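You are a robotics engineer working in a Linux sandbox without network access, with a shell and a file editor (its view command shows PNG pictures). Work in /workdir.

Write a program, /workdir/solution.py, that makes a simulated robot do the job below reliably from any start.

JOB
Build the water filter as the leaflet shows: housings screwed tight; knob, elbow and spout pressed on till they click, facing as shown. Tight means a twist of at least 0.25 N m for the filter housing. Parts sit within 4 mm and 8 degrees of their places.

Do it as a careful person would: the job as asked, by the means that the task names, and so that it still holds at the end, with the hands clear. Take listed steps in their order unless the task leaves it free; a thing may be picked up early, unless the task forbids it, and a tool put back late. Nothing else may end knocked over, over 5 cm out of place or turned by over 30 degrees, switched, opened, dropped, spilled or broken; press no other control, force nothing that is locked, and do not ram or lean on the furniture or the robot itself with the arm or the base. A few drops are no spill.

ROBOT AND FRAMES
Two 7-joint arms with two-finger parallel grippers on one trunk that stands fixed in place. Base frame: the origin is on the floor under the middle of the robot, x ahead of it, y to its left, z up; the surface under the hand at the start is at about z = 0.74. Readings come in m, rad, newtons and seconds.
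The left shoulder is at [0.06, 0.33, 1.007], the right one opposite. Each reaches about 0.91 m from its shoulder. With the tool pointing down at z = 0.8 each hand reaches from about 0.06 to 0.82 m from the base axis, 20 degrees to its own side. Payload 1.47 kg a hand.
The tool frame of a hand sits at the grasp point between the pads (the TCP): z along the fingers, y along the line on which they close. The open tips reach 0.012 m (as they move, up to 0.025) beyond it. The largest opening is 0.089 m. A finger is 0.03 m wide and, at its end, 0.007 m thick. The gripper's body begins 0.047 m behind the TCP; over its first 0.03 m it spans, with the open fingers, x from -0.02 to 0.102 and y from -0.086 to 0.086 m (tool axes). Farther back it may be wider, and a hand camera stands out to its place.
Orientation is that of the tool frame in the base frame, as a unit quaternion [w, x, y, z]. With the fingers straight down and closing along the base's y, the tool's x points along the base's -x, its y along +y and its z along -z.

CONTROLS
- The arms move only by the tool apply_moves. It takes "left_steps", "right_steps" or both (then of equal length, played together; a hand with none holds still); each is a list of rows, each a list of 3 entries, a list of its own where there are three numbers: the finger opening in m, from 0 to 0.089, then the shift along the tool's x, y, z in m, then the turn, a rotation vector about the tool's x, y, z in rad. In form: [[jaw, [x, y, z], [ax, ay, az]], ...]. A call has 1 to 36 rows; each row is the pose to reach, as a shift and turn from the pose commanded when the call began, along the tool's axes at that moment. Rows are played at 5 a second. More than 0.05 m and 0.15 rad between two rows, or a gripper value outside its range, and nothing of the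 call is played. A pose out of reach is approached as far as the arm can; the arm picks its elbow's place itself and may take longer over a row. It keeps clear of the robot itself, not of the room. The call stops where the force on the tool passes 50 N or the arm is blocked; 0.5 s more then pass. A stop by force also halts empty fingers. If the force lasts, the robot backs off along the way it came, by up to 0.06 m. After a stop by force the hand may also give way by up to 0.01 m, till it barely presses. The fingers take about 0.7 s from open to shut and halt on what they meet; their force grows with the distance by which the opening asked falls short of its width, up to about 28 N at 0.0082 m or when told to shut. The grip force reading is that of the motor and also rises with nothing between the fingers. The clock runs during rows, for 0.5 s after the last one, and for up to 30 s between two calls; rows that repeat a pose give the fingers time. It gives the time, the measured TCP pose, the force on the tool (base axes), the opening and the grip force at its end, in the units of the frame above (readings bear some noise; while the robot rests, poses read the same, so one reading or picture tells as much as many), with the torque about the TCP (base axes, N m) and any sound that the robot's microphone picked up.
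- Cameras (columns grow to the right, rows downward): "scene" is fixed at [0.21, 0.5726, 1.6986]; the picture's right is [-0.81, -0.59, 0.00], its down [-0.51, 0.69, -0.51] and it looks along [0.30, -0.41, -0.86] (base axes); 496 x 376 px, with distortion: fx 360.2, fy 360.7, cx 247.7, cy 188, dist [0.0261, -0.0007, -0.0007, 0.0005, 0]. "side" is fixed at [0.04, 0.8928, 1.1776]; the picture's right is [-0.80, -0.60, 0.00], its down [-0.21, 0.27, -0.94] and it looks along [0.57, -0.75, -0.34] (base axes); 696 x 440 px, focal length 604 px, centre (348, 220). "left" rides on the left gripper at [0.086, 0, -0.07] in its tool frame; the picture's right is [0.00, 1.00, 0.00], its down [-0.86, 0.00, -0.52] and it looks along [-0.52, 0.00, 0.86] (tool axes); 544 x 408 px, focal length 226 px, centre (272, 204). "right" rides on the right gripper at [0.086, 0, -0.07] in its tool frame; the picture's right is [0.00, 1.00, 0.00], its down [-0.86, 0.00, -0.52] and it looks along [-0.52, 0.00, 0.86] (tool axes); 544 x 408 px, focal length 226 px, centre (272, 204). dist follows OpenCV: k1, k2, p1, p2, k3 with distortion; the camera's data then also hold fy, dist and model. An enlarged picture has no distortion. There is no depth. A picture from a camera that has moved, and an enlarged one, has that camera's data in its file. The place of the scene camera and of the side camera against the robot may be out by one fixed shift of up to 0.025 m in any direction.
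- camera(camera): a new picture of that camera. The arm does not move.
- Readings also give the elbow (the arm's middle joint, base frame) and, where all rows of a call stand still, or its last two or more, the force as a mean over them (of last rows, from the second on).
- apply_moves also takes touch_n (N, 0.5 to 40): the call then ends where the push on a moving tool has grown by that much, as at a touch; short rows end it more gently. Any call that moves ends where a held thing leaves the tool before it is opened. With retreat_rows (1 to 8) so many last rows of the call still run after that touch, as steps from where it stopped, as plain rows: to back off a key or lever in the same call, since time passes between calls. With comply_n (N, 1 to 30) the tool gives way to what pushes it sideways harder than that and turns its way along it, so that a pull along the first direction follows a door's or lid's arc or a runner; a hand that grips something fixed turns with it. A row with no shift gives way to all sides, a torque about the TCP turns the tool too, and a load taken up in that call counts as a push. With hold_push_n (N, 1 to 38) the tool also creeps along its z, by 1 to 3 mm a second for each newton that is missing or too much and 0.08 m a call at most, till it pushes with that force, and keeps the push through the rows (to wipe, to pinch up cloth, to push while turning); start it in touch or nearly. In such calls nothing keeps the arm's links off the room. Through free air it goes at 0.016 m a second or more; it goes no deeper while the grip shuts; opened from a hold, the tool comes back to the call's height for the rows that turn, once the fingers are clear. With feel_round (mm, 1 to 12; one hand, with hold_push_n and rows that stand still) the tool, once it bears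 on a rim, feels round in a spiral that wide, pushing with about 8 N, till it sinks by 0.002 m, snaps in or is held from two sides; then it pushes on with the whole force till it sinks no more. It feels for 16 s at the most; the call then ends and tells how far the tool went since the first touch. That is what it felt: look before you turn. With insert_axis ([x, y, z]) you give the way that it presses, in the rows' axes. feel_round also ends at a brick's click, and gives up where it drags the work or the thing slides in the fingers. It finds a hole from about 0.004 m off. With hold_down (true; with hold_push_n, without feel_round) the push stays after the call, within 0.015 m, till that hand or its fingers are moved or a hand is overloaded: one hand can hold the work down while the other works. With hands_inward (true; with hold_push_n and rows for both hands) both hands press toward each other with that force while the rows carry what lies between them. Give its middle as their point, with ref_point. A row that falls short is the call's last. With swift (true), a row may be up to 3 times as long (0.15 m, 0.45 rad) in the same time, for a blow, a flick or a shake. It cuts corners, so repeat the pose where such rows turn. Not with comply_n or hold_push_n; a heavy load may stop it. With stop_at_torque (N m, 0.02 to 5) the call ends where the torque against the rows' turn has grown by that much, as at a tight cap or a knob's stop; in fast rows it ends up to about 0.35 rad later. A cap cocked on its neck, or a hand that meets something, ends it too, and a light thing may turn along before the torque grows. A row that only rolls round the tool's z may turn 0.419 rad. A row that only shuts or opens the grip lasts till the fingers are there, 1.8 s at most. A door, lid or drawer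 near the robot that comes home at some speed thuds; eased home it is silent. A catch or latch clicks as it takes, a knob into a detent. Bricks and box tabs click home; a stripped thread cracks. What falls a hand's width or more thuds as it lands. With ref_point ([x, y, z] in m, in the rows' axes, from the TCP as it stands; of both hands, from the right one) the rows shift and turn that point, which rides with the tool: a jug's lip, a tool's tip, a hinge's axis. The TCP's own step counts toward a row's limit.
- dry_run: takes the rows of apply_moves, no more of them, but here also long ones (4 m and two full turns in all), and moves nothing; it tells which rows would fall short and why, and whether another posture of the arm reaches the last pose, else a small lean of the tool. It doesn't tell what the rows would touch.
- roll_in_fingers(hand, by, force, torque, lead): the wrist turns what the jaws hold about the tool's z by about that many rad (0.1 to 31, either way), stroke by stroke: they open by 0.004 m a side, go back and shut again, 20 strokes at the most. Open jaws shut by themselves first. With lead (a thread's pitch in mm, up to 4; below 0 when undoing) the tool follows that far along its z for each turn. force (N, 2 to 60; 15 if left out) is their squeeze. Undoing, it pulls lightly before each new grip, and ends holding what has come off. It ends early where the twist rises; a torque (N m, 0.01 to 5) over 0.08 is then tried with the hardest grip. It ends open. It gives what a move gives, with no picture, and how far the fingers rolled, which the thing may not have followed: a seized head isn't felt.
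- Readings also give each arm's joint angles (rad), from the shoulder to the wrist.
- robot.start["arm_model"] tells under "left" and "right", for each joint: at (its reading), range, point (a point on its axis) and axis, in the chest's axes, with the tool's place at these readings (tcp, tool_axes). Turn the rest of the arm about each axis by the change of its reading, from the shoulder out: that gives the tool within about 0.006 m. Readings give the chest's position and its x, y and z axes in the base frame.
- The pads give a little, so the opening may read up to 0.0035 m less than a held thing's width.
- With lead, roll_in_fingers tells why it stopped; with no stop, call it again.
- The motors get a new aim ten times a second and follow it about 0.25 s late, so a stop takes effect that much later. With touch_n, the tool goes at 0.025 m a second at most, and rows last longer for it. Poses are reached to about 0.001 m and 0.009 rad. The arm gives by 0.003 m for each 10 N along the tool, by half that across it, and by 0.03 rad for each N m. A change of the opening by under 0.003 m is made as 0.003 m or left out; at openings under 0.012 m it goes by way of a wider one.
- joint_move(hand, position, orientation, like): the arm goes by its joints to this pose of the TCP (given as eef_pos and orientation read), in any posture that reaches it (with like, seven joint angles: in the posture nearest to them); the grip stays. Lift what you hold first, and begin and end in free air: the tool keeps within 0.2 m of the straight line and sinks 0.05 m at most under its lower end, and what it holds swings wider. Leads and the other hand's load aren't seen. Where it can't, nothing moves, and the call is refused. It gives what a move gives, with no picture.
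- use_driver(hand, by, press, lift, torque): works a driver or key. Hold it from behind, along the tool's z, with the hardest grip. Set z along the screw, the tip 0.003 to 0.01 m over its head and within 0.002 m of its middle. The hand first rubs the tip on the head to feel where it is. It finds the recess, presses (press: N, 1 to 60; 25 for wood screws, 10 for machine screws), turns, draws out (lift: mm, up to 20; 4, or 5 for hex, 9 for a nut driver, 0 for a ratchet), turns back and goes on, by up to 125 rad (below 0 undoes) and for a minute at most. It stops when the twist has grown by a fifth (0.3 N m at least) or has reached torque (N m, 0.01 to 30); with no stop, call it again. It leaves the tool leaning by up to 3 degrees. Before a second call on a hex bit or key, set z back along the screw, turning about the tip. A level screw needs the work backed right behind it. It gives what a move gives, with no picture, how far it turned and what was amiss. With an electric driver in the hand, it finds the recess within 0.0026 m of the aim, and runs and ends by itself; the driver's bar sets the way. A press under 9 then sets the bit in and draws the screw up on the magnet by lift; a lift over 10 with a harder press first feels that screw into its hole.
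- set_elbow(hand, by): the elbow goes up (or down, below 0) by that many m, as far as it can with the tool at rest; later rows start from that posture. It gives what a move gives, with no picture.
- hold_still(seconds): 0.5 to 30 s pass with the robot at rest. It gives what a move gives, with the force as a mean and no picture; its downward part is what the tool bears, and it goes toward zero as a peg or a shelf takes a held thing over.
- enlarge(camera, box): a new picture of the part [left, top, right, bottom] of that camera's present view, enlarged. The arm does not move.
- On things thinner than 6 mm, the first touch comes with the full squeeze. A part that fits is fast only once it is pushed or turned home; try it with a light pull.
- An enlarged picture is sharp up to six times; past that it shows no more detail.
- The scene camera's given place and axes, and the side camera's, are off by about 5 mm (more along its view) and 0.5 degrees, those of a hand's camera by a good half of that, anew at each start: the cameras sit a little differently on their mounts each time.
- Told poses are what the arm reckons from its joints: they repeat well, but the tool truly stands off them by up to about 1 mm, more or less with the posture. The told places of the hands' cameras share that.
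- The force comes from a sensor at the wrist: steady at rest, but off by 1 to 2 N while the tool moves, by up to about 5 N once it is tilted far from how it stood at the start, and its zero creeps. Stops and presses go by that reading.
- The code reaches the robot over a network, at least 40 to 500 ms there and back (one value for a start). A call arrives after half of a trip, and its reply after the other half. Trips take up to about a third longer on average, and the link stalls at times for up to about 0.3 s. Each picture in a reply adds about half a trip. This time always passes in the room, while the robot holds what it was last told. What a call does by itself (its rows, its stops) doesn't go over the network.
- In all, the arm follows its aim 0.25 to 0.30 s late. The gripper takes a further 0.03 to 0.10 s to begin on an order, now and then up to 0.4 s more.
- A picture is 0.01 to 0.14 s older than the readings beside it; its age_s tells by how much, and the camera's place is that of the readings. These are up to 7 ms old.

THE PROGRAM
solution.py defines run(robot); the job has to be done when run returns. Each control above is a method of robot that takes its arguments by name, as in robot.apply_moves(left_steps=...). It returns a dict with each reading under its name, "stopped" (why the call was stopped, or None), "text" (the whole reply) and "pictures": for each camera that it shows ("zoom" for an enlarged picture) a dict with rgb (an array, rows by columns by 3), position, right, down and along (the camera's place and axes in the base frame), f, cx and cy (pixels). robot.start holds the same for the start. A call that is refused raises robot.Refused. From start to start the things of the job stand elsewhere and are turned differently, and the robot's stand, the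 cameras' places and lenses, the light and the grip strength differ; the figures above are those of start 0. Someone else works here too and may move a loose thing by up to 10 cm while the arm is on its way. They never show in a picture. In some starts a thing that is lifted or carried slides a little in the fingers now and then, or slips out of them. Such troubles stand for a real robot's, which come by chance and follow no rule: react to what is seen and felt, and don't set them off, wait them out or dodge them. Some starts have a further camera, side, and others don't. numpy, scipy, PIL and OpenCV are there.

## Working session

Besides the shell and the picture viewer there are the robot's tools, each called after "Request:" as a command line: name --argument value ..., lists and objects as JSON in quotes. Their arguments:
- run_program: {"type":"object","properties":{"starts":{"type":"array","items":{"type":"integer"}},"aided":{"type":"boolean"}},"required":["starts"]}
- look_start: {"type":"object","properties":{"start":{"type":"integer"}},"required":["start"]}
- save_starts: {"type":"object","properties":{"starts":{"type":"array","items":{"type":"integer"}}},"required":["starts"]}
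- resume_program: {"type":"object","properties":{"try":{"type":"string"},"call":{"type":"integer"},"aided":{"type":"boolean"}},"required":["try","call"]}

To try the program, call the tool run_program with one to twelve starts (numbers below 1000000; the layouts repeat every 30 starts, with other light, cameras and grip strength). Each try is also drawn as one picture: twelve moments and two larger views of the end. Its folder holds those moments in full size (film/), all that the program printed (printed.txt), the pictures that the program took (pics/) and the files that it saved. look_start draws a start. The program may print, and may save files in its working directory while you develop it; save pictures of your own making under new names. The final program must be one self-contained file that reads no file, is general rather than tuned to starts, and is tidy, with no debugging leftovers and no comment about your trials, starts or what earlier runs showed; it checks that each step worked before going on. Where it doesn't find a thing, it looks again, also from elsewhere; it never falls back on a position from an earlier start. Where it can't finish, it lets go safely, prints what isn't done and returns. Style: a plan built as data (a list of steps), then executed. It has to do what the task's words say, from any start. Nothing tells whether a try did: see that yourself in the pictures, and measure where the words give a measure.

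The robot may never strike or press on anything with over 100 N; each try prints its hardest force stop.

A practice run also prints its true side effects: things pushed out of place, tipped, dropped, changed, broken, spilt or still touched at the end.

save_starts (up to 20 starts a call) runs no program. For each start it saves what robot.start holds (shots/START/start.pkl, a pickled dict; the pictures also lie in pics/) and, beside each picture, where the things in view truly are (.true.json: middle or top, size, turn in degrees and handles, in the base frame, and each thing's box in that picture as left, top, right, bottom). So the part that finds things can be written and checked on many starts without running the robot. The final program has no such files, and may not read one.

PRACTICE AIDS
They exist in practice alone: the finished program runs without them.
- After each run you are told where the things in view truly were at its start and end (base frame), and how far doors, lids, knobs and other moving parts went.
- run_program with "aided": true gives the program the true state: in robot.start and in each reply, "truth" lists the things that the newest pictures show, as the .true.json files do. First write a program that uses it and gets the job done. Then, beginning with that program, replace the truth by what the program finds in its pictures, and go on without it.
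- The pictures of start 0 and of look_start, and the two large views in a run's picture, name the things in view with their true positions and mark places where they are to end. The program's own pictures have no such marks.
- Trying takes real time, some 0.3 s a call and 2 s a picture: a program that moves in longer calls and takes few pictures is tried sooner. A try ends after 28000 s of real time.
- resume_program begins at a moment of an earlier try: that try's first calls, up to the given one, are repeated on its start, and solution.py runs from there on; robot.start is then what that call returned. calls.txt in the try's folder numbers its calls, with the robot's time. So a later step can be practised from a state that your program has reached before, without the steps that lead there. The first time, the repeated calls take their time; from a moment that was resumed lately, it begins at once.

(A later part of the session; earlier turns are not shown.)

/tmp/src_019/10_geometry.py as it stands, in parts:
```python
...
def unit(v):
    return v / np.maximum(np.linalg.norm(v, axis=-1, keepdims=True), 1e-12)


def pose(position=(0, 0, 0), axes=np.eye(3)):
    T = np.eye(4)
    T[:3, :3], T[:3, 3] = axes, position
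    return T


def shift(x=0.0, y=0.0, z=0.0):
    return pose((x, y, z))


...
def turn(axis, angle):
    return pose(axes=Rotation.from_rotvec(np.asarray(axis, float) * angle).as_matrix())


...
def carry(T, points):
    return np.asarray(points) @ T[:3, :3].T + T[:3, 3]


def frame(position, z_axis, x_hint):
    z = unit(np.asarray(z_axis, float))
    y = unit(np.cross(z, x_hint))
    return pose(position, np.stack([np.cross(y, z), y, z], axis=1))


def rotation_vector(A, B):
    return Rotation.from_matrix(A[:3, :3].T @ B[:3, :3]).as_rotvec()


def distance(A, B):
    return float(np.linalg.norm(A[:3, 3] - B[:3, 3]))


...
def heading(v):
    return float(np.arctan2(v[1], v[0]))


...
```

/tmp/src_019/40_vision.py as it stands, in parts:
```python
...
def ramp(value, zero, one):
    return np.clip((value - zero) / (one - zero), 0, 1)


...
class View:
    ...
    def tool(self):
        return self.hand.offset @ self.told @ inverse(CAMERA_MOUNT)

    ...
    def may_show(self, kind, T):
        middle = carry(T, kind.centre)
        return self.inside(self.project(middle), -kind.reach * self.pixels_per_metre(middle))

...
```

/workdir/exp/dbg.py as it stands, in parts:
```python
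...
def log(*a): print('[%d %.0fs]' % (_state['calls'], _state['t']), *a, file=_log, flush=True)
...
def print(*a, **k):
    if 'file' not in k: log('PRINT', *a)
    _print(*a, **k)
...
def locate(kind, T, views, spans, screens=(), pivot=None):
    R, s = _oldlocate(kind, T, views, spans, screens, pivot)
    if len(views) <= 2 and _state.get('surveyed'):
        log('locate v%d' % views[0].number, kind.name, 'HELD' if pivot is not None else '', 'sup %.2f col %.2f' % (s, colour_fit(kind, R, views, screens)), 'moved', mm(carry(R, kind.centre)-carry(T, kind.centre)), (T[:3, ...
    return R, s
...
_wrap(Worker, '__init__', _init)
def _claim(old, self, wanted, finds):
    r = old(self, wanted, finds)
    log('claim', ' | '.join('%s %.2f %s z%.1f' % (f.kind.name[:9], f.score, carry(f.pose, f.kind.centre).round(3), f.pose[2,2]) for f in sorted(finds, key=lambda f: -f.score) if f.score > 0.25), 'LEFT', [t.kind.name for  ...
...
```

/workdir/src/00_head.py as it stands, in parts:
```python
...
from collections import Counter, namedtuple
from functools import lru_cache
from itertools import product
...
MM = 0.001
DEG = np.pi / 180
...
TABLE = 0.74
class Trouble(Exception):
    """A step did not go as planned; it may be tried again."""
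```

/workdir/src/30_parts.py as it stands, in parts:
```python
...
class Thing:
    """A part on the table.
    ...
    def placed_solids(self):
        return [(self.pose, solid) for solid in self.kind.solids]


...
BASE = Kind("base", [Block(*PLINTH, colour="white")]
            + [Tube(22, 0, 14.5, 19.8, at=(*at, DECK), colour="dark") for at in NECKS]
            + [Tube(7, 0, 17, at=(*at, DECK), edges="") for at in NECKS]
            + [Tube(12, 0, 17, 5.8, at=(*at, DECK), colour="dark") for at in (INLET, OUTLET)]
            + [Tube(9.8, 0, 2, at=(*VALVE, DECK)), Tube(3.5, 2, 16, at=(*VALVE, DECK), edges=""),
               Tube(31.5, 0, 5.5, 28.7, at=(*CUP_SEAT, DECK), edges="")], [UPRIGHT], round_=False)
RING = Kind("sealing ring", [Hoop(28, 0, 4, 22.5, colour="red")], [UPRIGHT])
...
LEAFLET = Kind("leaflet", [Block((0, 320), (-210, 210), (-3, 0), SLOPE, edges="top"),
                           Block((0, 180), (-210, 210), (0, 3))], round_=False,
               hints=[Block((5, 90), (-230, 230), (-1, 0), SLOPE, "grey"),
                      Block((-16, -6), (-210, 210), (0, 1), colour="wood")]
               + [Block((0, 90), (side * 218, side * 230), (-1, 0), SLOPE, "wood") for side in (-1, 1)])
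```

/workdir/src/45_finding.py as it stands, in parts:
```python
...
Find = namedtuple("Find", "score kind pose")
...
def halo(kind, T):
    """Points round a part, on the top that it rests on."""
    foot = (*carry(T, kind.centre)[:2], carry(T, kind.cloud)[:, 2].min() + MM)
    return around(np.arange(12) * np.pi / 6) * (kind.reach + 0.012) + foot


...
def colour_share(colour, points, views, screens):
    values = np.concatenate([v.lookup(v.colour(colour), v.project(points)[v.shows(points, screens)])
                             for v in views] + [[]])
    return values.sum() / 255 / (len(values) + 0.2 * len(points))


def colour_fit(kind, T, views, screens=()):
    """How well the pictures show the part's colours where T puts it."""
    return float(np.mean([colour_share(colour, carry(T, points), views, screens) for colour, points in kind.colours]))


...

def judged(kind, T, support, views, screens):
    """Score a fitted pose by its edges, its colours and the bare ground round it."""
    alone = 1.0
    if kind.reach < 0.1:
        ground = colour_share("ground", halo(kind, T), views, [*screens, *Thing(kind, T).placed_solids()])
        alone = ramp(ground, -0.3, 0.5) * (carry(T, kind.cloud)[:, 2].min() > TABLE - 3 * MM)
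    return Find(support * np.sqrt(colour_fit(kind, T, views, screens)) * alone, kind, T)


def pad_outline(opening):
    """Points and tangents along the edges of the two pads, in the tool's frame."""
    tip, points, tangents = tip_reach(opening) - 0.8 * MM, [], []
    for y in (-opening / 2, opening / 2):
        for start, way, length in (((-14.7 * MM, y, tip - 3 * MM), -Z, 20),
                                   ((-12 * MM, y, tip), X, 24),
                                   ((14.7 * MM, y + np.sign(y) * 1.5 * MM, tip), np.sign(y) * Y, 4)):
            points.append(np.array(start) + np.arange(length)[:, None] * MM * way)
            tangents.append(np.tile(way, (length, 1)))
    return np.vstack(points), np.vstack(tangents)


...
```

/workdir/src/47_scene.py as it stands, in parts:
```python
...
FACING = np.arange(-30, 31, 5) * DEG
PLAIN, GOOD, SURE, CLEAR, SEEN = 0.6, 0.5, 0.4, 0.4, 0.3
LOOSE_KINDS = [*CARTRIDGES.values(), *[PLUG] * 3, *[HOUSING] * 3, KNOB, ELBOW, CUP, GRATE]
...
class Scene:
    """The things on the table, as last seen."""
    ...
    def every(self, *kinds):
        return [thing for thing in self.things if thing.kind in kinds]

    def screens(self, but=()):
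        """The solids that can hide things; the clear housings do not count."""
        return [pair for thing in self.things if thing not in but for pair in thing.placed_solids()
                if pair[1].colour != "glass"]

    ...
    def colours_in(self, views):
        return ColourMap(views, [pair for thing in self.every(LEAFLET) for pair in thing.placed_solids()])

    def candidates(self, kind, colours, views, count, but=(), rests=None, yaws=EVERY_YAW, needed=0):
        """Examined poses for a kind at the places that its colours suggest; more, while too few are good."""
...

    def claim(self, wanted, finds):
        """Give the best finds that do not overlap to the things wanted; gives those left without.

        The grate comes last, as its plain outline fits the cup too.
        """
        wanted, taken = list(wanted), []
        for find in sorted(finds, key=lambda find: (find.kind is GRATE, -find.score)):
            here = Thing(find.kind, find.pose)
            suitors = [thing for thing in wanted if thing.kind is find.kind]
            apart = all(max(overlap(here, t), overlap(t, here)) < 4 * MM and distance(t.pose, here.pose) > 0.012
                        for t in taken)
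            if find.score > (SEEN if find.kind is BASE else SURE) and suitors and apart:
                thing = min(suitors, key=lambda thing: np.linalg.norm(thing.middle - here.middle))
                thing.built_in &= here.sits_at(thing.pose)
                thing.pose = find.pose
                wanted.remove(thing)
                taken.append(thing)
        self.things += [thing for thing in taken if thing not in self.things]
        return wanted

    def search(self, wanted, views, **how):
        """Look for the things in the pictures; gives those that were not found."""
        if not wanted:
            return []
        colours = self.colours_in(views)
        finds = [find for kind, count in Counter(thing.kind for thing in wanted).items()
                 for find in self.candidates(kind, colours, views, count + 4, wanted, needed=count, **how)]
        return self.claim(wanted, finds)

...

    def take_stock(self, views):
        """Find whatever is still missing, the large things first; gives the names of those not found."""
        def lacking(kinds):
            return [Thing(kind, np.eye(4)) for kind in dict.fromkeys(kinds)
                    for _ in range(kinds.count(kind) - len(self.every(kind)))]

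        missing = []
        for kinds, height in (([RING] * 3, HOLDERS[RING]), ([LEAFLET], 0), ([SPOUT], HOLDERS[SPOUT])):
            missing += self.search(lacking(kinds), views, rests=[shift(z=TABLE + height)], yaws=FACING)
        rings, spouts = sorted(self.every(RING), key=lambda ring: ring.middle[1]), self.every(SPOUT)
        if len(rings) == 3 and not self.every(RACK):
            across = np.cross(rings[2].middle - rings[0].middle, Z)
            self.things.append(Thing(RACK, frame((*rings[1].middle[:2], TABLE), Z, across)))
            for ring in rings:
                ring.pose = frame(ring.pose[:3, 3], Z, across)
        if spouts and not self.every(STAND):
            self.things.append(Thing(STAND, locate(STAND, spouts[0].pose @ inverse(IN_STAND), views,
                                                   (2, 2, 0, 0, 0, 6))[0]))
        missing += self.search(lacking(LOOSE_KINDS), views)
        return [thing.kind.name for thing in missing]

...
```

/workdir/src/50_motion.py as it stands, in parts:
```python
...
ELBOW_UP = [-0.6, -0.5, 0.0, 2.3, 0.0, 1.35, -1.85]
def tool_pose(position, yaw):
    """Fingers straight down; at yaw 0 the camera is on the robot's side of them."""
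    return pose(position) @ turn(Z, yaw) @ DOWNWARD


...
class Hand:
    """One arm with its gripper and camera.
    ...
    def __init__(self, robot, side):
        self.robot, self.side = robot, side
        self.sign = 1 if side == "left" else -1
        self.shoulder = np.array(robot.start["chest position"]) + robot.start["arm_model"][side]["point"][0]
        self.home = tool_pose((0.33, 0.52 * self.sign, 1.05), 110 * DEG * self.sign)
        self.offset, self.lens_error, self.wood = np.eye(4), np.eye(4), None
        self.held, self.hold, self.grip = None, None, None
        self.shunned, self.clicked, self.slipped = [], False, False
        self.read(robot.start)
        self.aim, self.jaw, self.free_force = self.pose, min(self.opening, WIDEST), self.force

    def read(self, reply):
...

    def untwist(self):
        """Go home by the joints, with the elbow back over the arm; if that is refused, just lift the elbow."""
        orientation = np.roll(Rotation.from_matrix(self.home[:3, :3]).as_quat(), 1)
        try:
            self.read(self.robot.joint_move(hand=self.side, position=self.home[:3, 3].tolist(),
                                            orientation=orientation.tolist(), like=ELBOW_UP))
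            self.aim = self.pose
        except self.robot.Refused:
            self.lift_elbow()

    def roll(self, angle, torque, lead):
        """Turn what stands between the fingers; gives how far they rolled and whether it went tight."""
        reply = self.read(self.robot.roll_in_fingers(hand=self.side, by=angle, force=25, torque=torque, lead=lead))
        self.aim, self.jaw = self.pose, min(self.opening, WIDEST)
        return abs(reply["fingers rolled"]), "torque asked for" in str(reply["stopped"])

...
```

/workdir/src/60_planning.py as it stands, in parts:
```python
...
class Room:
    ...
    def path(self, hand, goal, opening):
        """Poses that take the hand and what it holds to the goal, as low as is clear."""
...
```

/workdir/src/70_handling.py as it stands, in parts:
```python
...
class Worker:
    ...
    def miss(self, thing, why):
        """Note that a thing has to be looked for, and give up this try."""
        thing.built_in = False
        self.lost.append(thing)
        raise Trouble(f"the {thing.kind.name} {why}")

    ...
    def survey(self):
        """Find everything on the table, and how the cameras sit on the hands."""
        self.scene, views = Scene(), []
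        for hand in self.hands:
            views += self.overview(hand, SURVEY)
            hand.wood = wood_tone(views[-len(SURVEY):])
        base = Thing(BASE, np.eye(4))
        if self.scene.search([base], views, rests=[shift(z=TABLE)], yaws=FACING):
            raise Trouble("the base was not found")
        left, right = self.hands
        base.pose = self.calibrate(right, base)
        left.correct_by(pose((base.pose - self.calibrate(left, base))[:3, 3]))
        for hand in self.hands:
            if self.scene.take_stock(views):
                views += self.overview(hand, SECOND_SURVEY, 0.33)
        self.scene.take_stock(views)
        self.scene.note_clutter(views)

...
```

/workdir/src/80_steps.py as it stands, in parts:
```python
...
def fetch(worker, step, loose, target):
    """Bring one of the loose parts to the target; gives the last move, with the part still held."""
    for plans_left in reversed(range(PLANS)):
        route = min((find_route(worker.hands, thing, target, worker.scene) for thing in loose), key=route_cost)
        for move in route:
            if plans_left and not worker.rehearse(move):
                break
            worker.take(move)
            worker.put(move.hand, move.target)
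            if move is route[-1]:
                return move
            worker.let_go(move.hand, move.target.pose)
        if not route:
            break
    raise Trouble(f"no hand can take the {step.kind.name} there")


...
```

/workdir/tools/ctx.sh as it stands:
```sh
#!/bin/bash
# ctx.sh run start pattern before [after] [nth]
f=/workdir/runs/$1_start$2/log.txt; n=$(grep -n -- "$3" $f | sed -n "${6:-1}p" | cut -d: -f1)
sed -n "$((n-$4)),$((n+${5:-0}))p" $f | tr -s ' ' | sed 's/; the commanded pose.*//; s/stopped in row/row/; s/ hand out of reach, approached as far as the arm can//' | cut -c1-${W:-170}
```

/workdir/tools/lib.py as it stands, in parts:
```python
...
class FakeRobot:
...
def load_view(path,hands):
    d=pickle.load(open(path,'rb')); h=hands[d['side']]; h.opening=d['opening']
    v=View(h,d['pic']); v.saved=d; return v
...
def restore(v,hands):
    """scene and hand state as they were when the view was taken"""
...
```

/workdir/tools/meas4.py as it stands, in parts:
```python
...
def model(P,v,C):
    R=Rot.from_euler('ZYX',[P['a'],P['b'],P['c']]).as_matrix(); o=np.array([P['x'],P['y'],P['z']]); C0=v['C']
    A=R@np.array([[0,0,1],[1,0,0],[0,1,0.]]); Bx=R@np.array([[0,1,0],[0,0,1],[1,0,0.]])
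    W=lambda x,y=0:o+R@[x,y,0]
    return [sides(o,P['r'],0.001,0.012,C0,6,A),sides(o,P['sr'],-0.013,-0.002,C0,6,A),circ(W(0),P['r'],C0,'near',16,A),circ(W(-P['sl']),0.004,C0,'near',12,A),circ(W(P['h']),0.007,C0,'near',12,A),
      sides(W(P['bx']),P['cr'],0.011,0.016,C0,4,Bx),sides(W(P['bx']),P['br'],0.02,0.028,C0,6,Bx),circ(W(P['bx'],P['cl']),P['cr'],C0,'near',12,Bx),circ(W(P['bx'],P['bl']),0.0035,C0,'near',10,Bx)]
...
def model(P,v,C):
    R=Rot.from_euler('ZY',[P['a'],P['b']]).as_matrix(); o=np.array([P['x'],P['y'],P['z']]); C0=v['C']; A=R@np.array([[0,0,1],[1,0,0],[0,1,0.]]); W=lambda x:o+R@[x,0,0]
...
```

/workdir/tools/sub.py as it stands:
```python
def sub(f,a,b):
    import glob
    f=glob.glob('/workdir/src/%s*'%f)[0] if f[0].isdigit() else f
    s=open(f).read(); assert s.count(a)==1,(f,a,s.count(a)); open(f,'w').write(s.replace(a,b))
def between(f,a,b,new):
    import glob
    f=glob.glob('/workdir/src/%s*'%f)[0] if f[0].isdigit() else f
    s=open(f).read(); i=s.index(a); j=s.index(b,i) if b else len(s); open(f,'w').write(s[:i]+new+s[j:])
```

View /tmp/m.png

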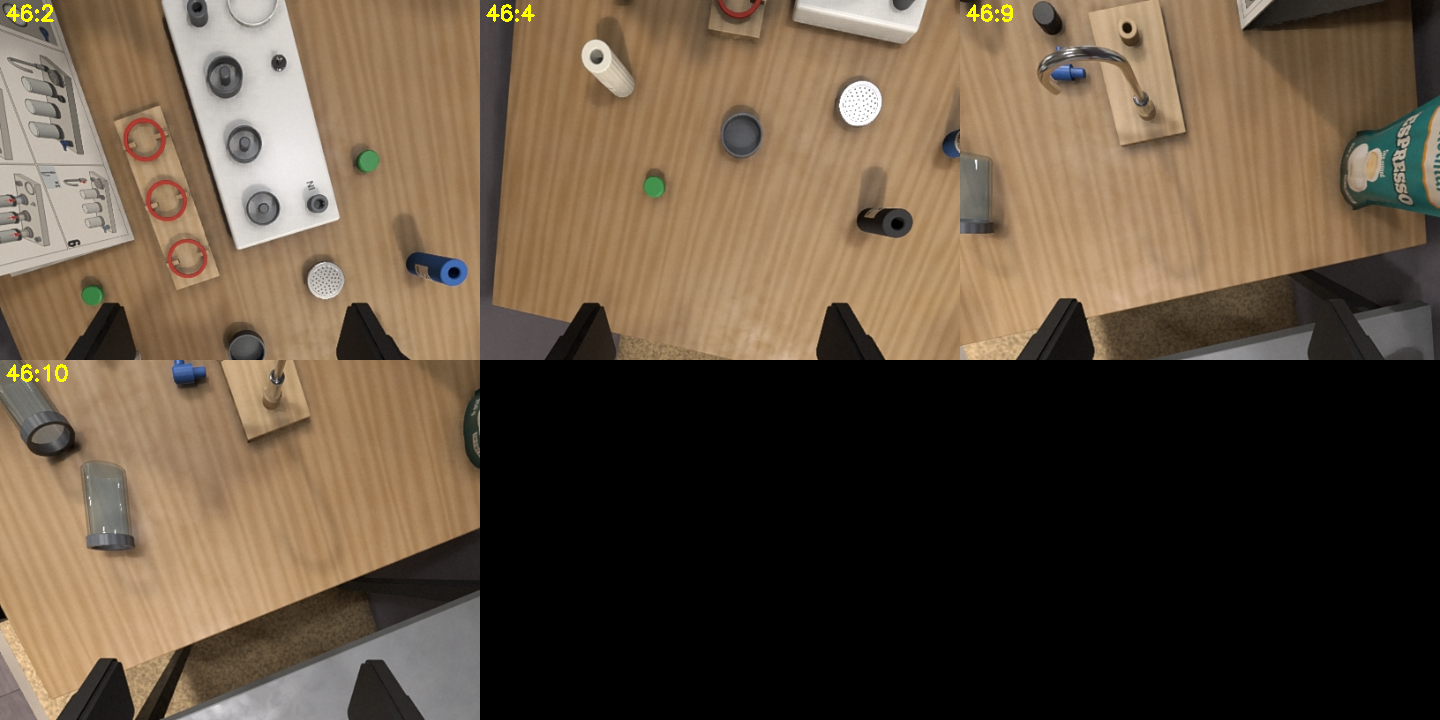

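```bash
cd /workdir; cat > /tmp/leaf.py <<'E'
exec(open('/workdir/tools/lib.py').read())
import re
def survey_views(run,n):
    hands={s:Hand(FakeRobot(n),s) for s in ('left','right')}
    L=open(f'/workdir/runs/{run}_start{n}/log.txt').read()
    k=int(re.search(r'locate v(\d+)',L)[1])
    allv=[load_view(f'/workdir/runs/{run}_start{n}/v{i:03d}.pkl',hands) for i in range(1,k+12) if os.path.exists(f'/workdir/runs/{run}_start{n}/v{i:03d}.pkl')]
    for s in hands:
        last=[v for v in allv if v.saved['side']==s][-1]; restore(last,hands)
    return hands,allv[:10],restore(allv[k-1],hands)
if __name__=='__main__':
  for a in sys.argv[1:]:
    run,n=a.split(':'); n=int(n); hands,views,S0=survey_views(run,n)
    S=Scene(); S.things=S0.every(BASE,RING)
    finds=S.candidates(LEAFLET,S.colours_in(views),views,5,[],[shift(z=TABLE)],FACING,1)
    sc=S.screens()
    out=[(f.score,colour_fit(LEAFLET,f.pose,[v for v in views if v.may_show(LEAFLET,f.pose)],sc),*f.pose[:2,3],heading(f.pose[:3,0])/DEG) for f in finds]
    print(a,'base y %.3f'%S.every(BASE)[0].pose[1,3],' | '.join('s%.2f c%.2f (%.3f %.3f %.0f)'%o for o in sorted(out,key=lambda o:-o[0])[:3]),flush=True)
E
python3 /tmp/leaf.py 021:{40,41,42,43,44,45,46,47,48,49,31,32} > /tmp/o1.txt & python3 /tmp/leaf.py 020:{10,11,12,13,14,15,16,17,18,19,30,34} > /tmp/o2.txt; wait; cat /tmp/o1.txt /tmp/o2.txt
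```

```text
021:40 base y -0.016 s0.50 c0.86 (0.795 -0.037 -1) | s0.33 c0.54 (0.806 -0.186 -2) | s0.32 c0.69 (0.801 0.075 -1)
021:41 base y 0.135 s0.57 c0.87 (0.800 0.119 -1) | s0.48 c0.80 (0.800 0.080 -1) | s0.40 c0.70 (0.801 0.174 -1)
021:42 base y -0.014 s0.49 c0.85 (0.772 -0.135 2) | s0.38 c0.72 (0.774 -0.195 2) | s0.35 c0.67 (0.775 -0.211 2)
021:43 base y 0.135 s0.55 c0.74 (0.777 0.185 4) | s0.50 c0.88 (0.780 0.159 5) | s0.35 c0.70 (0.776 0.228 5)
021:44 base y 0.186 s0.40 c0.85 (0.781 0.183 -5) | s0.30 c0.64 (0.789 0.267 -5) | s0.30 c0.68 (0.767 0.004 -5)
021:45 base y 0.185 s0.59 c0.87 (0.834 0.193 -0) | s0.38 c0.68 (0.834 0.258 0) | s0.37 c0.73 (0.831 0.144 -3)
021:46 base y 0.084 s0.51 c0.73 (0.784 0.036 -0) | s0.51 c0.88 (0.780 -0.052 -0) | s0.46 c0.70 (0.777 -0.093 -4)
021:47 base y 0.134 s0.48 c0.86 (0.787 0.095 2) | s0.42 c0.73 (0.787 0.009 2) | s0.42 c0.84 (0.785 0.078 2)
021:48 base y 0.084 s0.64 c0.87 (0.794 0.051 -0) | s0.42 c0.79 (0.792 0.021 -1) | s0.18 c0.73 (0.492 0.096 -1)
021:49 base y 0.036 s0.52 c0.89 (0.788 0.033 3) | s0.43 c0.68 (0.792 -0.080 3) | s0.42 c0.76 (0.789 -0.023 3)
021:31 base y -0.015 s0.49 c0.86 (0.795 -0.049 0) | s0.37 c0.71 (0.795 -0.071 0) | s0.36 c0.65 (0.795 0.061 0)
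021:32 base y 0.185 s0.50 c0.86 (0.835 0.162 1) | s0.31 c0.73 (0.542 0.138 0) | s0.24 c0.59 (0.819 0.227 7)
020:10 base y -0.015 s0.47 c0.86 (0.796 -0.036 -1) | s0.38 c0.73 (0.794 -0.102 -1) | s0.33 c0.67 (0.793 -0.149 -1)
020:11 base y 0.135 s0.49 c0.87 (0.800 0.121 -1) | s0.39 c0.73 (0.799 0.009 -0) | s0.38 c0.66 (0.798 -0.048 -2)
020:12 base y -0.015 s0.39 c0.71 (0.776 -0.195 2) | s0.38 c0.85 (0.772 -0.137 2) | s0.36 c0.75 (0.769 -0.026 2)
020:13 base y 0.133 s0.46 c0.89 (0.778 0.160 4) | s0.38 c0.72 (0.785 0.056 4) | s0.30 c0.63 (0.769 0.285 4)
020:14 base y 0.185 s0.45 c0.85 (0.781 0.178 -5) | s0.36 c0.69 (0.773 0.092 -6) | s0.35 c0.72 (0.771 0.068 -6)
020:15 base y 0.184 s0.63 c0.88 (0.835 0.191 0) | s0.35 c0.60 (0.834 0.285 1) | s0.35 c0.73 (0.832 0.147 -1)
020:16 base y 0.085 s0.70 c0.87 (0.781 -0.053 0) | s0.52 c0.72 (0.782 -0.107 0) | s0.52 c0.75 (0.781 0.008 0)
020:17 base y 0.136 s0.54 c0.86 (0.785 0.098 2) | s0.49 c0.79 (0.787 0.049 2) | s0.48 c0.79 (0.787 0.067 2)
020:18 base y 0.084 s0.56 c0.88 (0.795 0.048 -0) | s0.40 c0.78 (0.795 0.014 -0) | s0.25 c0.65 (0.795 0.173 -0)
020:19 base y 0.035 s0.63 c0.89 (0.789 0.030 3) | s0.36 c0.68 (0.792 0.103 1) | s0.18 c0.73 (0.496 -0.044 0)
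020:30 base y 0.085 s0.47 c0.89 (0.782 0.015 2) | s0.44 c0.76 (0.787 -0.044 2) | s0.43 c0.76 (0.787 -0.049 2)
020:34 base y 0.035 s0.44 c0.91 (0.793 0.043 -3) | s0.31 c0.70 (0.787 -0.069 -3) | s0.31 c0.76 (0.790 -0.025 -3)
```

```bash
cd /workdir; cat > /tmp/e.py <<'E'
exec(open('/workdir/tools/sub.py').read())
between('45','def judged(','def pad_outline','''def judged(kind, T, support, views, screens):
    """Score a fitted pose by its edges, its colours and the bare ground round it.

    The leaflet is printed with edges all over, so its colours count for more.
    """
    colour = colour_fit(kind, T, views, screens)
    if kind is LEAFLET:
        return Find(colour ** 3 * ramp(support, 0, 0.35), kind, T)
    alone = 1.0
    if kind.reach < 0.1:
        ground = colour_share("ground", halo(kind, T), views, [*screens, *Thing(kind, T).placed_solids()])
        alone = ramp(ground, -0.3, 0.5) * (carry(T, kind.cloud)[:, 2].min() > TABLE - 3 * MM)
    return Find(support * np.sqrt(colour) * alone, kind, T)


''')
sub('47','''    def claim(self, wanted, finds):''','''    def claim(self, wanted, finds, least=SURE):''')
sub('47','if find.score > (SEEN if find.kind is BASE else SURE) and suitors and apart:','if find.score > least and suitors and apart:')
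sub('47','def search(self, wanted, views, **how):','def search(self, wanted, views, least, **how):')
sub('47','''needed=count, **how)]
        return self.claim(wanted, finds)''','''needed=count, **how)]
        return self.claim(wanted, finds, least)''')
sub('47','''    def take_stock(self, views):
        """Find whatever is still missing, the large things first; gives the names of those not found."""''','''    def take_stock(self, views, least):
        """Find whatever is still missing, the large things first; gives those that did not score the least."""''')
sub('47','missing += self.search(lacking(kinds), views, rests','missing += self.search(lacking(kinds), views, least, rests')
sub('47','''        missing += self.search(lacking(LOOSE_KINDS), views)
        return [thing.kind.name for thing in missing]''','''        return missing + self.search(lacking(LOOSE_KINDS), views, least)''')
sub('70','self.scene.search([base], views, rests','self.scene.search([base], views, SEEN, rests')
sub('70','''            if self.scene.take_stock(views):''','''            if self.scene.take_stock(views, GOOD):''')
sub('70','''        self.scene.take_stock(views)
''','''        self.scene.take_stock(views, SURE)
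''')
sub('80','''    raise Trouble(f"no hand can take the {step.kind.name} there")''','''    loose[0].mirages.append(loose[0].middle)
    worker.miss(loose[0], "lies where no hand can take it")''')
sub('exp/dbg.py','''def _claim(old, self, wanted, finds):
    r = old(self, wanted, finds)''','''def _claim(old, self, wanted, finds, *a):
    r = old(self, wanted, finds, *a)''')
sub('exp/dbg.py',"colour_fit(kind, R, views, screens)), 'moved'","colour_fit(kind, R, views, screens) if kind.colours else 0), 'moved'")
E
python3 /tmp/e.py; W=200 tools/ctx.sh 021 43 "left hand cannot reach" 14 28
```

```text
[508 1293s] . l [0.3877 0.0011 0.8051] w39.1 F [ 0.2 0.3 -0.3] J3 2.0 J7 0.5 E1.19 
[509 1297s] . l [0.4652 0.1685 0.8348] w39.1 F [0.3 0.1 0.3] J3 2.5 J7 3.1 E1.26 left: row 15 (row 15: joint 7 at its end (1 is at the shoulder); short by 0.007 m and 0.052 rad)
[509 1297s] SHORT [41.9 86.4 15.2] [-2.59 -0.39 2.46 2.43 -1.56 -0.85 3.06]
[510 1298s] . l [0.4651 0.1685 0.8346] w39.1 F [0.3 0.2 0.3] J3 2.5 J7 3.1 E1.26 
[511 1298s] locate v82 inlet elbow HELD sup 0.76 col 0.82 moved [-0. -0.4 10.7] [-1.2 0.1 0. ] TRUTH-est [-0.7 -0.7 -0.5] tilt 30 yaw 7.0
[511 1298s] locate v82 inlet elbow HELD sup 0.78 col 0.82 moved [-1. 8.8 3.3] [-1.8 0.1 -0.8] TRUTH-est [-0.5 -0.2 -0.3] tilt 30 yaw 7.0
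[511 1298s] locate v82 inlet elbow HELD sup 0.76 col 0.82 moved [-0.6 6. 8.7] [-1.1 0.3 -0.3] TRUTH-est [-0.6 -1.1 -0.6] tilt 30 yaw 7.0
[511 1298s] held v82 inlet elbow True moved [-0.9 0. -0.1] [-0.2 -1. 0.1] TRUTH-est [-0.5 -0.4 -0.4] tilt 30 yaw 7.0
[512 1299s] . l [0.4659 0.171 0.8337] w39.1 F [0.3 0.7 0.2] J3 2.5 J7 3.1 E1.26 left: row 1 (row 1: joint 7 at its end (1 is at the shoulder); short by 0.017 m and 0.122 rad)
[512 1299s] SHORT [41.2 84.2 16. ] [-2.67 -0.39 2.53 2.43 -1.56 -0.84 3.05]
[513 1300s] . l [0.4663 0.1734 0.8335] w39.1 F [0.3 0.2 0.1] J3 2.5 J7 3.1 E1.26 left: row 1 (row 1: joint 7 at its end (1 is at the shoulder); short by 0.017 m and 0.105 rad)
[513 1300s] SHORT [40.8 81.8 16.2] [-2.68 -0.4 2.52 2.42 -1.58 -0.86 3.07]
[514 1301s] . l [0.4668 0.1753 0.8323] w39.1 F [0.1 0.3 0.2] J3 2.5 J7 3.1 E1.26 left: row 1 (row 1: joint 7 at its end (1 is at the shoulder); short by 0.017 m and 0.105 rad)
[514 1301s] SHORT [40.3 79.9 17.4] [-2.68 -0.41 2.52 2.42 -1.57 -0.87 3.06]
[514 1301s] PRINT elbow pressed into the i: the left hand cannot reach its place
[515 1302s] . l [0.4659 0.1766 0.8377] w39.1 F [0.2 0.3 0.2] J3 2.5 J7 3.1 E1.26 left: row 1 (row 1: joint 7 at its end (1 is at the shoulder); short by 0.012 m and 0.0 rad)
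[515 1302s] SHORT [ 0.9 -1.3 62.3] [-2.68 -0.4 2.52 2.43 -1.57 -0.88 3.06]
[516 1307s] . l [0.3481 0.475 1.0242] w39.1 F [ 0.3 0.2 -0.1] J3 2.5 J7 1.6 E1.30 left: row 22 (row 22: joint 1, 5 at its end (1 is at the shoulder); short by 0.003 m and 0.017 rad)
[516 1307s] SHORT [-18.1 45. 25.8] [-3.07 0.02 2.54 1.9 -3.06 -1.26 1.62]
[517 1309s] . l [0.3478 0.4753 1.0243] w39.1 F [ 0.3 0.2 -0.1] J3 2.5 J7 1.6 E1.30 left: row 1
[518 1310s] . l [0.3473 0.4568 1.015 ] w39.1 F [0.2 0.3 0.1] J3 2.6 J7 1.7 E1.30 left: row 1 (row 1: joint 1, 5 at its end (1 is at the shoulder); short by 0.018 m and 0.052 rad)
[518 1310s] SHORT [ 40.9 -455.8 -219.2] [-3.03 0.08 2.56 1.97 -3.06 -1.21 1.72]
[519 1318s] . l [0.3531 0.3968 0.9753] w39.1 F [0. 0.5 0.1] J3 2.7 J7 2.1 E1.30 
[520 1326s] . l [0.3582 0.3365 0.9377] w39.1 F [0.2 0.5 0.1] J3 2.9 J7 2.4 E1.30 
[521 1332s] . l [0.362 0.2956 0.9088] w39.1 F [0.3 0.3 0.1] J3 3.1 J7 2.7 E1.30 left: row 27 (row 27: joint 3, 5 at its end (1 is at the shoulder); short by 0.004 m and 0.035 rad)
[522 1334s] . l [0.3642 0.2866 0.9029] w39.1 F [0.3 0.5 0. ] J3 3.1 J7 2.7 E1.30 left: row 1 (row 1: joint 3, 5 at its end (1 is at the shoulder); short by 0.013 m and 0.052 rad)
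[523 1335s] . l [0.365 0.2792 0.8966] w39.1 F [0.3 0.4 0. ] J3 3.1 J7 2.7 E1.30 left: row 1 (row 1: joint 3, 5 at its end (1 is at the shoulder); short by 0.033 m and 0.07 rad)
[524 1336s] . l [0.3663 0.2702 0.8906] w39.1 F [0.3 0.4 0.1] J3 3.1 J7 2.8 E1.30 left: row 1 (row 1: joint 3, 5 at its end (1 is at the shoulder); short by 0.025 m and 0.052 rad)
[525 1337s] . l [0.3687 0.2562 0.8789] w39.1 F [0.1 0.3 0.1] J3 3.1 J7 2.8 E1.30 left: row 1 (row 1: joint 3, 5 at its end (1 is at the shoulder); short by 0.022 m and 0.052 rad)
[526 1338s] . l [0.3698 0.2477 0.8736] w39.1 F [0.3 0.2 0.1] J3 3.1 J7 2.9 E1.30 left: row 1 (row 1: joint 3, 5 at its end (1 is at the shoulder); short by 0.031 m and 0.052 rad)
[526 1338s] SHORT [ 18.4 -246.7 -152.8] [-2.88 0.2 3.08 2.51 -3.04 -0.45 2.88]
[526 1338s] PRINT elbow pressed into the i: the inlet elbow cannot be set down
[527 1340s] . l [0.37 0.249 0.8999] w39.1 F [ 0.1 0.2 -0.2] J3 3.1 J7 2.9 E1.30 
[528 1341s] . l [0.3538 0.3673 0.9647] w39.1 F [ 0.3 0.2 -0.1] J3 2.9 J7 2.2 E1.30 left: row 4 (row 4: joint 1, 5 at its end (1 is at the shoulder); short by 0.02 m and 0.07 rad)
[528 1341s] SHORT [-23.8 152.7 85.3] [-3.06 0.24 2.85 2.27 -3.06 -0.92 2.15]
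[529 1343s] . l [0.3536 0.3674 0.9648] w39.1 F [ 0.4 0.3 -0.1] J3 2.9 J7 2.2 E1.30 left: row 1
[530 1344s] . l [0.3611 0.2918 0.928 ] w39.1 F [0. 0.5 0. ] J3 3.1 J7 2.6 E1.30 left: row 3 (row 3: joint 3, 5 at its end (1 is at the shoulder); short by 0.026 m and 0.052 rad)
[530 1344s] SHORT [ 27.1 -290.8 -132.2] [-3.01 0.29 3.07 2.42 -3.06 -0.69 2.58]
[531 1348s] . l [0.3644 0.273 0.9127] w39.1 F [0.1 0.4 0. ] J3 3.1 J7 2.7 E1.30 left: row 14 (row 14: joint 3, 5 at its end (1 is at the shoulder); short by 0.004 m and 0.017 rad)
[532 1349s] . l [0.3652 0.2646 0.9054] w39.1 F [ 0.3 0.4 -0.1] J3 3.1 J7 2.7 E1.30 left: row 1 (row 1: joint 3, 5 at its end (1 is at the shoulder); short by 0.013 m and 0.035 rad)
[533 1350s] . l [0.3669 0.256 0.8985] w39.1 F [0.1 0.5 0.1] J3 3.1 J7 2.8 E1.30 left: row 1 (row 1: joint 3, 5 at its end (1 is at the shoulder); short by 0.025 m and 0.052 rad)
[534 1351s] . l [0.3679 0.2482 0.8922] w39.1 F [ 0.3 0.2 -0.1] J3 3.1 J7 2.8 E1.30 left: row 1 (row 1: joint 3, 5 at its end (1 is at the shoulder); short by 0.032 m and 0.07 rad)
[535 1352s] . l [0.3698 0.2406 0.8855] w39.1 F [0.3 0.4 0.2] J3 3.1 J7 2.8 E1.30 left: row 1 (row 1: joint 3, 5 at its end (1 is at the shoulder); short by 0.034 m and 0.07 rad)
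```

```bash
cd /workdir; grep -n "TAKE\|DRYMISS" runs/021_start43/log.txt | sed -n '/elbow/p;/DRYMISS/p' | cut -c1-200; sed -n '/^\[49[0-9] /p;/^\[50[0-8] /p' runs/021_start43/log.txt | cut -c1-150; awk '$2>1290 && $2<1312' runs/021_start43/calls.txt; for n in 40 41 42 43 44 45 46 47 48 49 31 32; do echo -n "$n: min E $(grep -o ' E[01]\.[0-9]*' runs/021_start$n/log.txt | sort | head -1) set_elbow $(grep -c set_elbow runs/021_start$n/calls.txt) joint_move $(grep -c joint_move runs/021_start$n/calls.txt) SHORT $(grep -c SHORT runs/021_start$n/log.txt) DRY $(grep -c DRYMISS runs/021_start$n/log.txt); "; done
```

```text
546:[480 1238s] TAKE [ 0.578 -0.103  0.748] inlet elbow r c1.4 g0.5 w19 p-90 [yaw-171 lean0>yaw180 lean0] to [ 0.421 -0.01   0.749]
569:[499 1275s] TAKE [0.4   0.    0.748] inlet elbow l c5.3 g0.2 w40 p-50 [yaw180 lean39>yaw-84 lean50] to [0.519 0.235 0.775]
656:[561 1404s] TAKE [0.365 0.287 0.748] inlet elbow l c6.6 g0.0 w40 p60 [yaw-179 lean30>yaw80 lean59] to [0.519 0.235 0.775]
681:[580 1460s] TAKE [0.509 0.235 0.796] inlet elbow l c2.7 g0.0 w19 p30 [yaw179 lean29>yaw89 lean29] to [0.519 0.235 0.775]
[490 1258s]   . r [ 0.4127 -0.0103  0.7923] w18.3 F [ 0.1 -0.2  0.4] J3 0.7 J7 1.0 E1.26 
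[491 1258s] locate v80 inlet elbow HELD sup 0.87 col 0.43 moved [-0.5  0.  12.2] [0.  1.9 0. ] TRUTH-est [-1.7  0.6 -1.9] tilt 90 yaw -90.0
[491 1258s] held v80 inlet elbow True moved [-1.6 -0.1  0.2] [0.  1.  0.1] TRUTH-est [-0.6  0.5  0.5] tilt 90 yaw -90.0
[492 1260s]   . r [ 0.4142 -0.0099  0.7922] w18.3 F [ 0.  -0.3  0.3] J3 0.7 J7 1.0 E1.26 
[493 1261s]   . r [ 0.414  -0.0112  0.793 ] w18.3 F [0.  0.  0.1] J3 0.7 J7 1.0 E1.26 
[494 1263s]   . r [ 0.414  -0.0099  0.793 ] w18.3 F [-0.1 -0.2  0.3] J3 0.7 J7 1.0 E1.26 
[495 1265s]   . r [ 0.4141 -0.0097  0.7725] w18.3 F [ 0.  -0.4  0.1] J3 0.7 J7 1.1 E1.25 
[496 1267s]   . r [ 0.4142 -0.0098  0.7675] w18.3 F [ 0.4 -0.1  0.4] J3 0.7 J7 1.1 E1.25 stopped in row 6 (right hand): TOUCH; the commanded pose now 
[496 1267s] LOWERED inlet elbow True [ 0.2  0.4 -0.3]
[497 1269s]   . r [ 0.4142 -0.0098  0.7675] w28.4 F [ 0.2 -0.1  0.3] J3 0.7 J7 1.1 E1.25 
[498 1272s]   . r [ 0.4145 -0.0098  0.8378] w28.4 F [-0.2 -0.2  0.3] J3 0.8 J7 0.9 E1.28 
[499 1275s]   . r [ 0.3296 -0.5195  1.0507] w28.4 F [ 0.  -0.1  0.1] J3 -0.2 J7 -1.7 E1.29 
[499 1275s] TAKE [0.4   0.    0.748] inlet elbow l c5.3 g0.2 w40 p-50 [yaw180 lean39>yaw-84 lean50] to [0.519 0.235 0.775]
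[500 1280s]   . l [ 0.3621 -0.0003  0.8404] w52.8 F [0.1 0.3 0.2] J3 1.8 J7 0.6 E1.18 
[501 1281s]   . l [ 0.3622 -0.0001  0.8406] w52.8 F [0.1 0.4 0.1] J3 1.8 J7 0.6 E1.18 
[502 1281s] locate v81 inlet elbow  sup 0.84 col 0.79 moved [0.6 1.  0. ] [0.  0.  0.1] TRUTH-est [ 0.4 -1.   0.1] tilt 90 yaw -90.0
[502 1281s] SIGHT inlet elbow 0.7438555531367133 [ 0.4216 -0.0091  0.7495] yaw 90.1
[503 1282s]   . l [0.3625 0.0012 0.8407] w52.8 F [0.2 0.5 0.2] J3 1.8 J7 0.6 E1.18 
[504 1286s]   . l [0.3873 0.0009 0.7746] w52.8 F [0.  0.3 0.4] J3 2.1 J7 0.5 E1.18 
[505 1288s]   . l [0.3882 0.001  0.7708] w52.8 F [0.1 0.3 0.2] J3 2.2 J7 0.5 E1.18 
[506 1289s]   . l [0.3879 0.001  0.7705] w52.8 F [0.1 0.2 0.1] J3 2.2 J7 0.5 E1.18 
[507 1290s]   . l [0.3879 0.001  0.7705] w39.1 F [0.  0.3 0.3] J3 2.2 J7 0.5 E1.18 
[508 1293s]   . l [0.3877 0.0011 0.8051] w39.1 F [ 0.2  0.3 -0.3] J3 2.0 J7 0.5 E1.19 
526 1290.3 s apply_moves
527 1292.7 s apply_moves
528 1296.6 s apply_moves
529 1297.6 s apply_moves
530 1297.8 s enlarge
531 1299.1 s apply_moves
532 1300.0 s apply_moves
533 1301.0 s apply_moves
534 1302.0 s apply_moves
535 1307.4 s apply_moves
536 1308.7 s set_elbow
537 1309.7 s apply_moves
40: min E  E0.97 set_elbow 1 joint_move 14 SHORT 2 DRY 0; 41: min E  E1.03 set_elbow 0 joint_move 14 SHORT 4 DRY 1; 42: min E  E1.04 set_elbow 0 joint_move 17 SHORT 4 DRY 1; 43: min E  E1.11 set_elbow 3 joint_move 16 SHORT 17 DRY 0; 44: min E  E1.03 set_elbow 0 joint_move 16 SHORT 2 DRY 2; 45: min E  E0.97 set_elbow 1 joint_move 14 SHORT 1 DRY 1; 46: min E  E1.11 set_elbow 0 joint_move 8 SHORT 4 DRY 0; 47: min E  E1.01 set_elbow 0 joint_move 14 SHORT 1 DRY 2; 48: min E  E0.99 set_elbow 0 joint_move 17 SHORT 4 DRY 3; 49: min E  E1.11 set_elbow 0 joint_move 12 SHORT 1 DRY 1; 31: min E  E0.97 set_elbow 1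 joint_move 9 SHORT 1 DRY 0; 32: min E  E0.93 set_elbow 1 joint_move 11 SHORT 5 DRY 0; 
```

```bash
cd /workdir; cat > /tmp/e.py <<'E'
exec(open('/workdir/tools/sub.py').read())
between('50','    def untwist(self):','    def roll(self','''    def tool_at(self, joints):
        """Where these joint angles put the tool."""
        T = self.chest
        for angle, at, point, axis in zip(joints, self.model["at"], self.model["point"], self.model["axis"]):
            T = T @ pose(point) @ turn(unit(np.array(axis)), angle - at) @ pose(-np.array(point))
        return T @ frame(self.model["tcp"], self.model["tool_axes"][2], self.model["tool_axes"][0])

    def untwist(self):
        """Go home by the joints, with the elbow back over the arm; if that is refused, go by stages."""
        for stages in (1, 3, 7):
            with suppress(self.robot.Refused):
                for joints in np.linspace(self.joints, ELBOW_UP, stages + 1)[1:]:
                    T = self.tool_at(joints)
                    orientation = np.roll(Rotation.from_matrix(T[:3, :3]).as_quat(), 1)
                    self.read(self.robot.joint_move(hand=self.side, position=np.maximum(T[:3, 3], (-1, -1, 1)).tolist(),
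                                                    orientation=orientation.tolist(), like=joints.tolist()))
                break
        self.aim = self.pose

''')
sub('50','''        self.shoulder = np.array(robot.start["chest position"]) + robot.start["arm_model"][side]["point"][0]
        self.home = tool_pose((0.33, 0.52 * self.sign, 1.05), 110 * DEG * self.sign)
''','''        self.model = robot.start["arm_model"][side]
        self.chest = pose(robot.start["chest position"], np.transpose(robot.start["chest axes"]))
        self.shoulder, self.home = carry(self.chest, self.model["point"][0]), self.tool_at(ELBOW_UP)
''')
sub('00','from functools','from contextlib import suppress\nfrom functools')
E
python3 /tmp/e.py; python3 - <<'E'
exec(open('/workdir/tools/lib.py').read())
for n in (0,5,12,13):
  for s in ('left','right'):
    h=Hand(FakeRobot(n),s); H=tool_pose((0.33, 0.52 * h.sign, 1.05), 110 * DEG * h.sign)
    print(n,s,h.home[:3,3],(rotation_vector(H,h.home)/DEG).round(1),h.shoulder,distance(h.tool_at(h.joints),h.pose),np.linalg.norm(rotation_vector(h.tool_at(h.joints),h.pose)))
h=Hand(FakeRobot(13),'left'); q=[-3.07,0.02,2.54,1.9,-3.06,-1.26,1.62]
for j in np.linspace(q,ELBOW_UP,8): T=h.tool_at(j); print(T[:3,3],T[:3,2])
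E
```

```text
0 left [0.3331 0.5165 1.0396] [-0.5  0.1  1.6] [0.0602 0.3298 1.007 ] 0.0007355912312847537 0.001892797865340837
0 right [ 0.3329 -0.517   1.0395] [ 0.5  0.1 -1.6] [ 0.06   -0.3302  1.007 ] 0.00036753178113026105 0.0022167767992298986
5 left [0.3332 0.5167 1.0395] [-0.5  0.1  1.6] [0.0603 0.33   1.007 ] 0.00044505443109689734 0.001258481151671726
5 right [ 0.333  -0.5168  1.0396] [ 0.5  0.1 -1.6] [ 0.0601 -0.33    1.007 ] 0.000845295023083011 0.0024958967281957308
12 left [0.3331 0.5168 1.0395] [-0.5  0.1  1.6] [0.0602 0.3301 1.0069] 0.0008154711964457616 0.0026044843481002966
12 right [ 0.3329 -0.5166  1.0394] [ 0.5  0.1 -1.6] [ 0.06   -0.3299  1.0069] 0.0005266066390604278 0.0026294092614869416
13 left [0.333  0.5167 1.0394] [-0.5  0.1  1.6] [0.0601 0.33   1.0069] 0.0006655333623962289 0.00277656120398533
13 right [ 0.3328 -0.5169  1.0395] [ 0.5  0.1 -1.6] [ 0.0599 -0.33    1.0069] 0.0005438594500198485 0.0028993114661792323
[0.3476 0.4744 1.0235] [ 0.044  -0.0773 -0.996 ]
[0.4729 0.4394 0.9956] [ 0.4384 -0.14   -0.8878]
[0.5762 0.4633 1.0139] [ 0.7158  0.0644 -0.6953]
[0.6192 0.5378 1.0653] [ 0.7565  0.4284 -0.4941]
[0.5804 0.62   1.1228] [ 0.5379  0.7479 -0.389 ]
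[0.4819 0.6623 1.1394] [ 0.2072  0.8368 -0.5067]
[0.3847 0.631  1.094 ] [-0.001   0.583  -0.8124]
[0.333  0.5167 1.0394] [-0.007  -0.0047 -1.    ]
```

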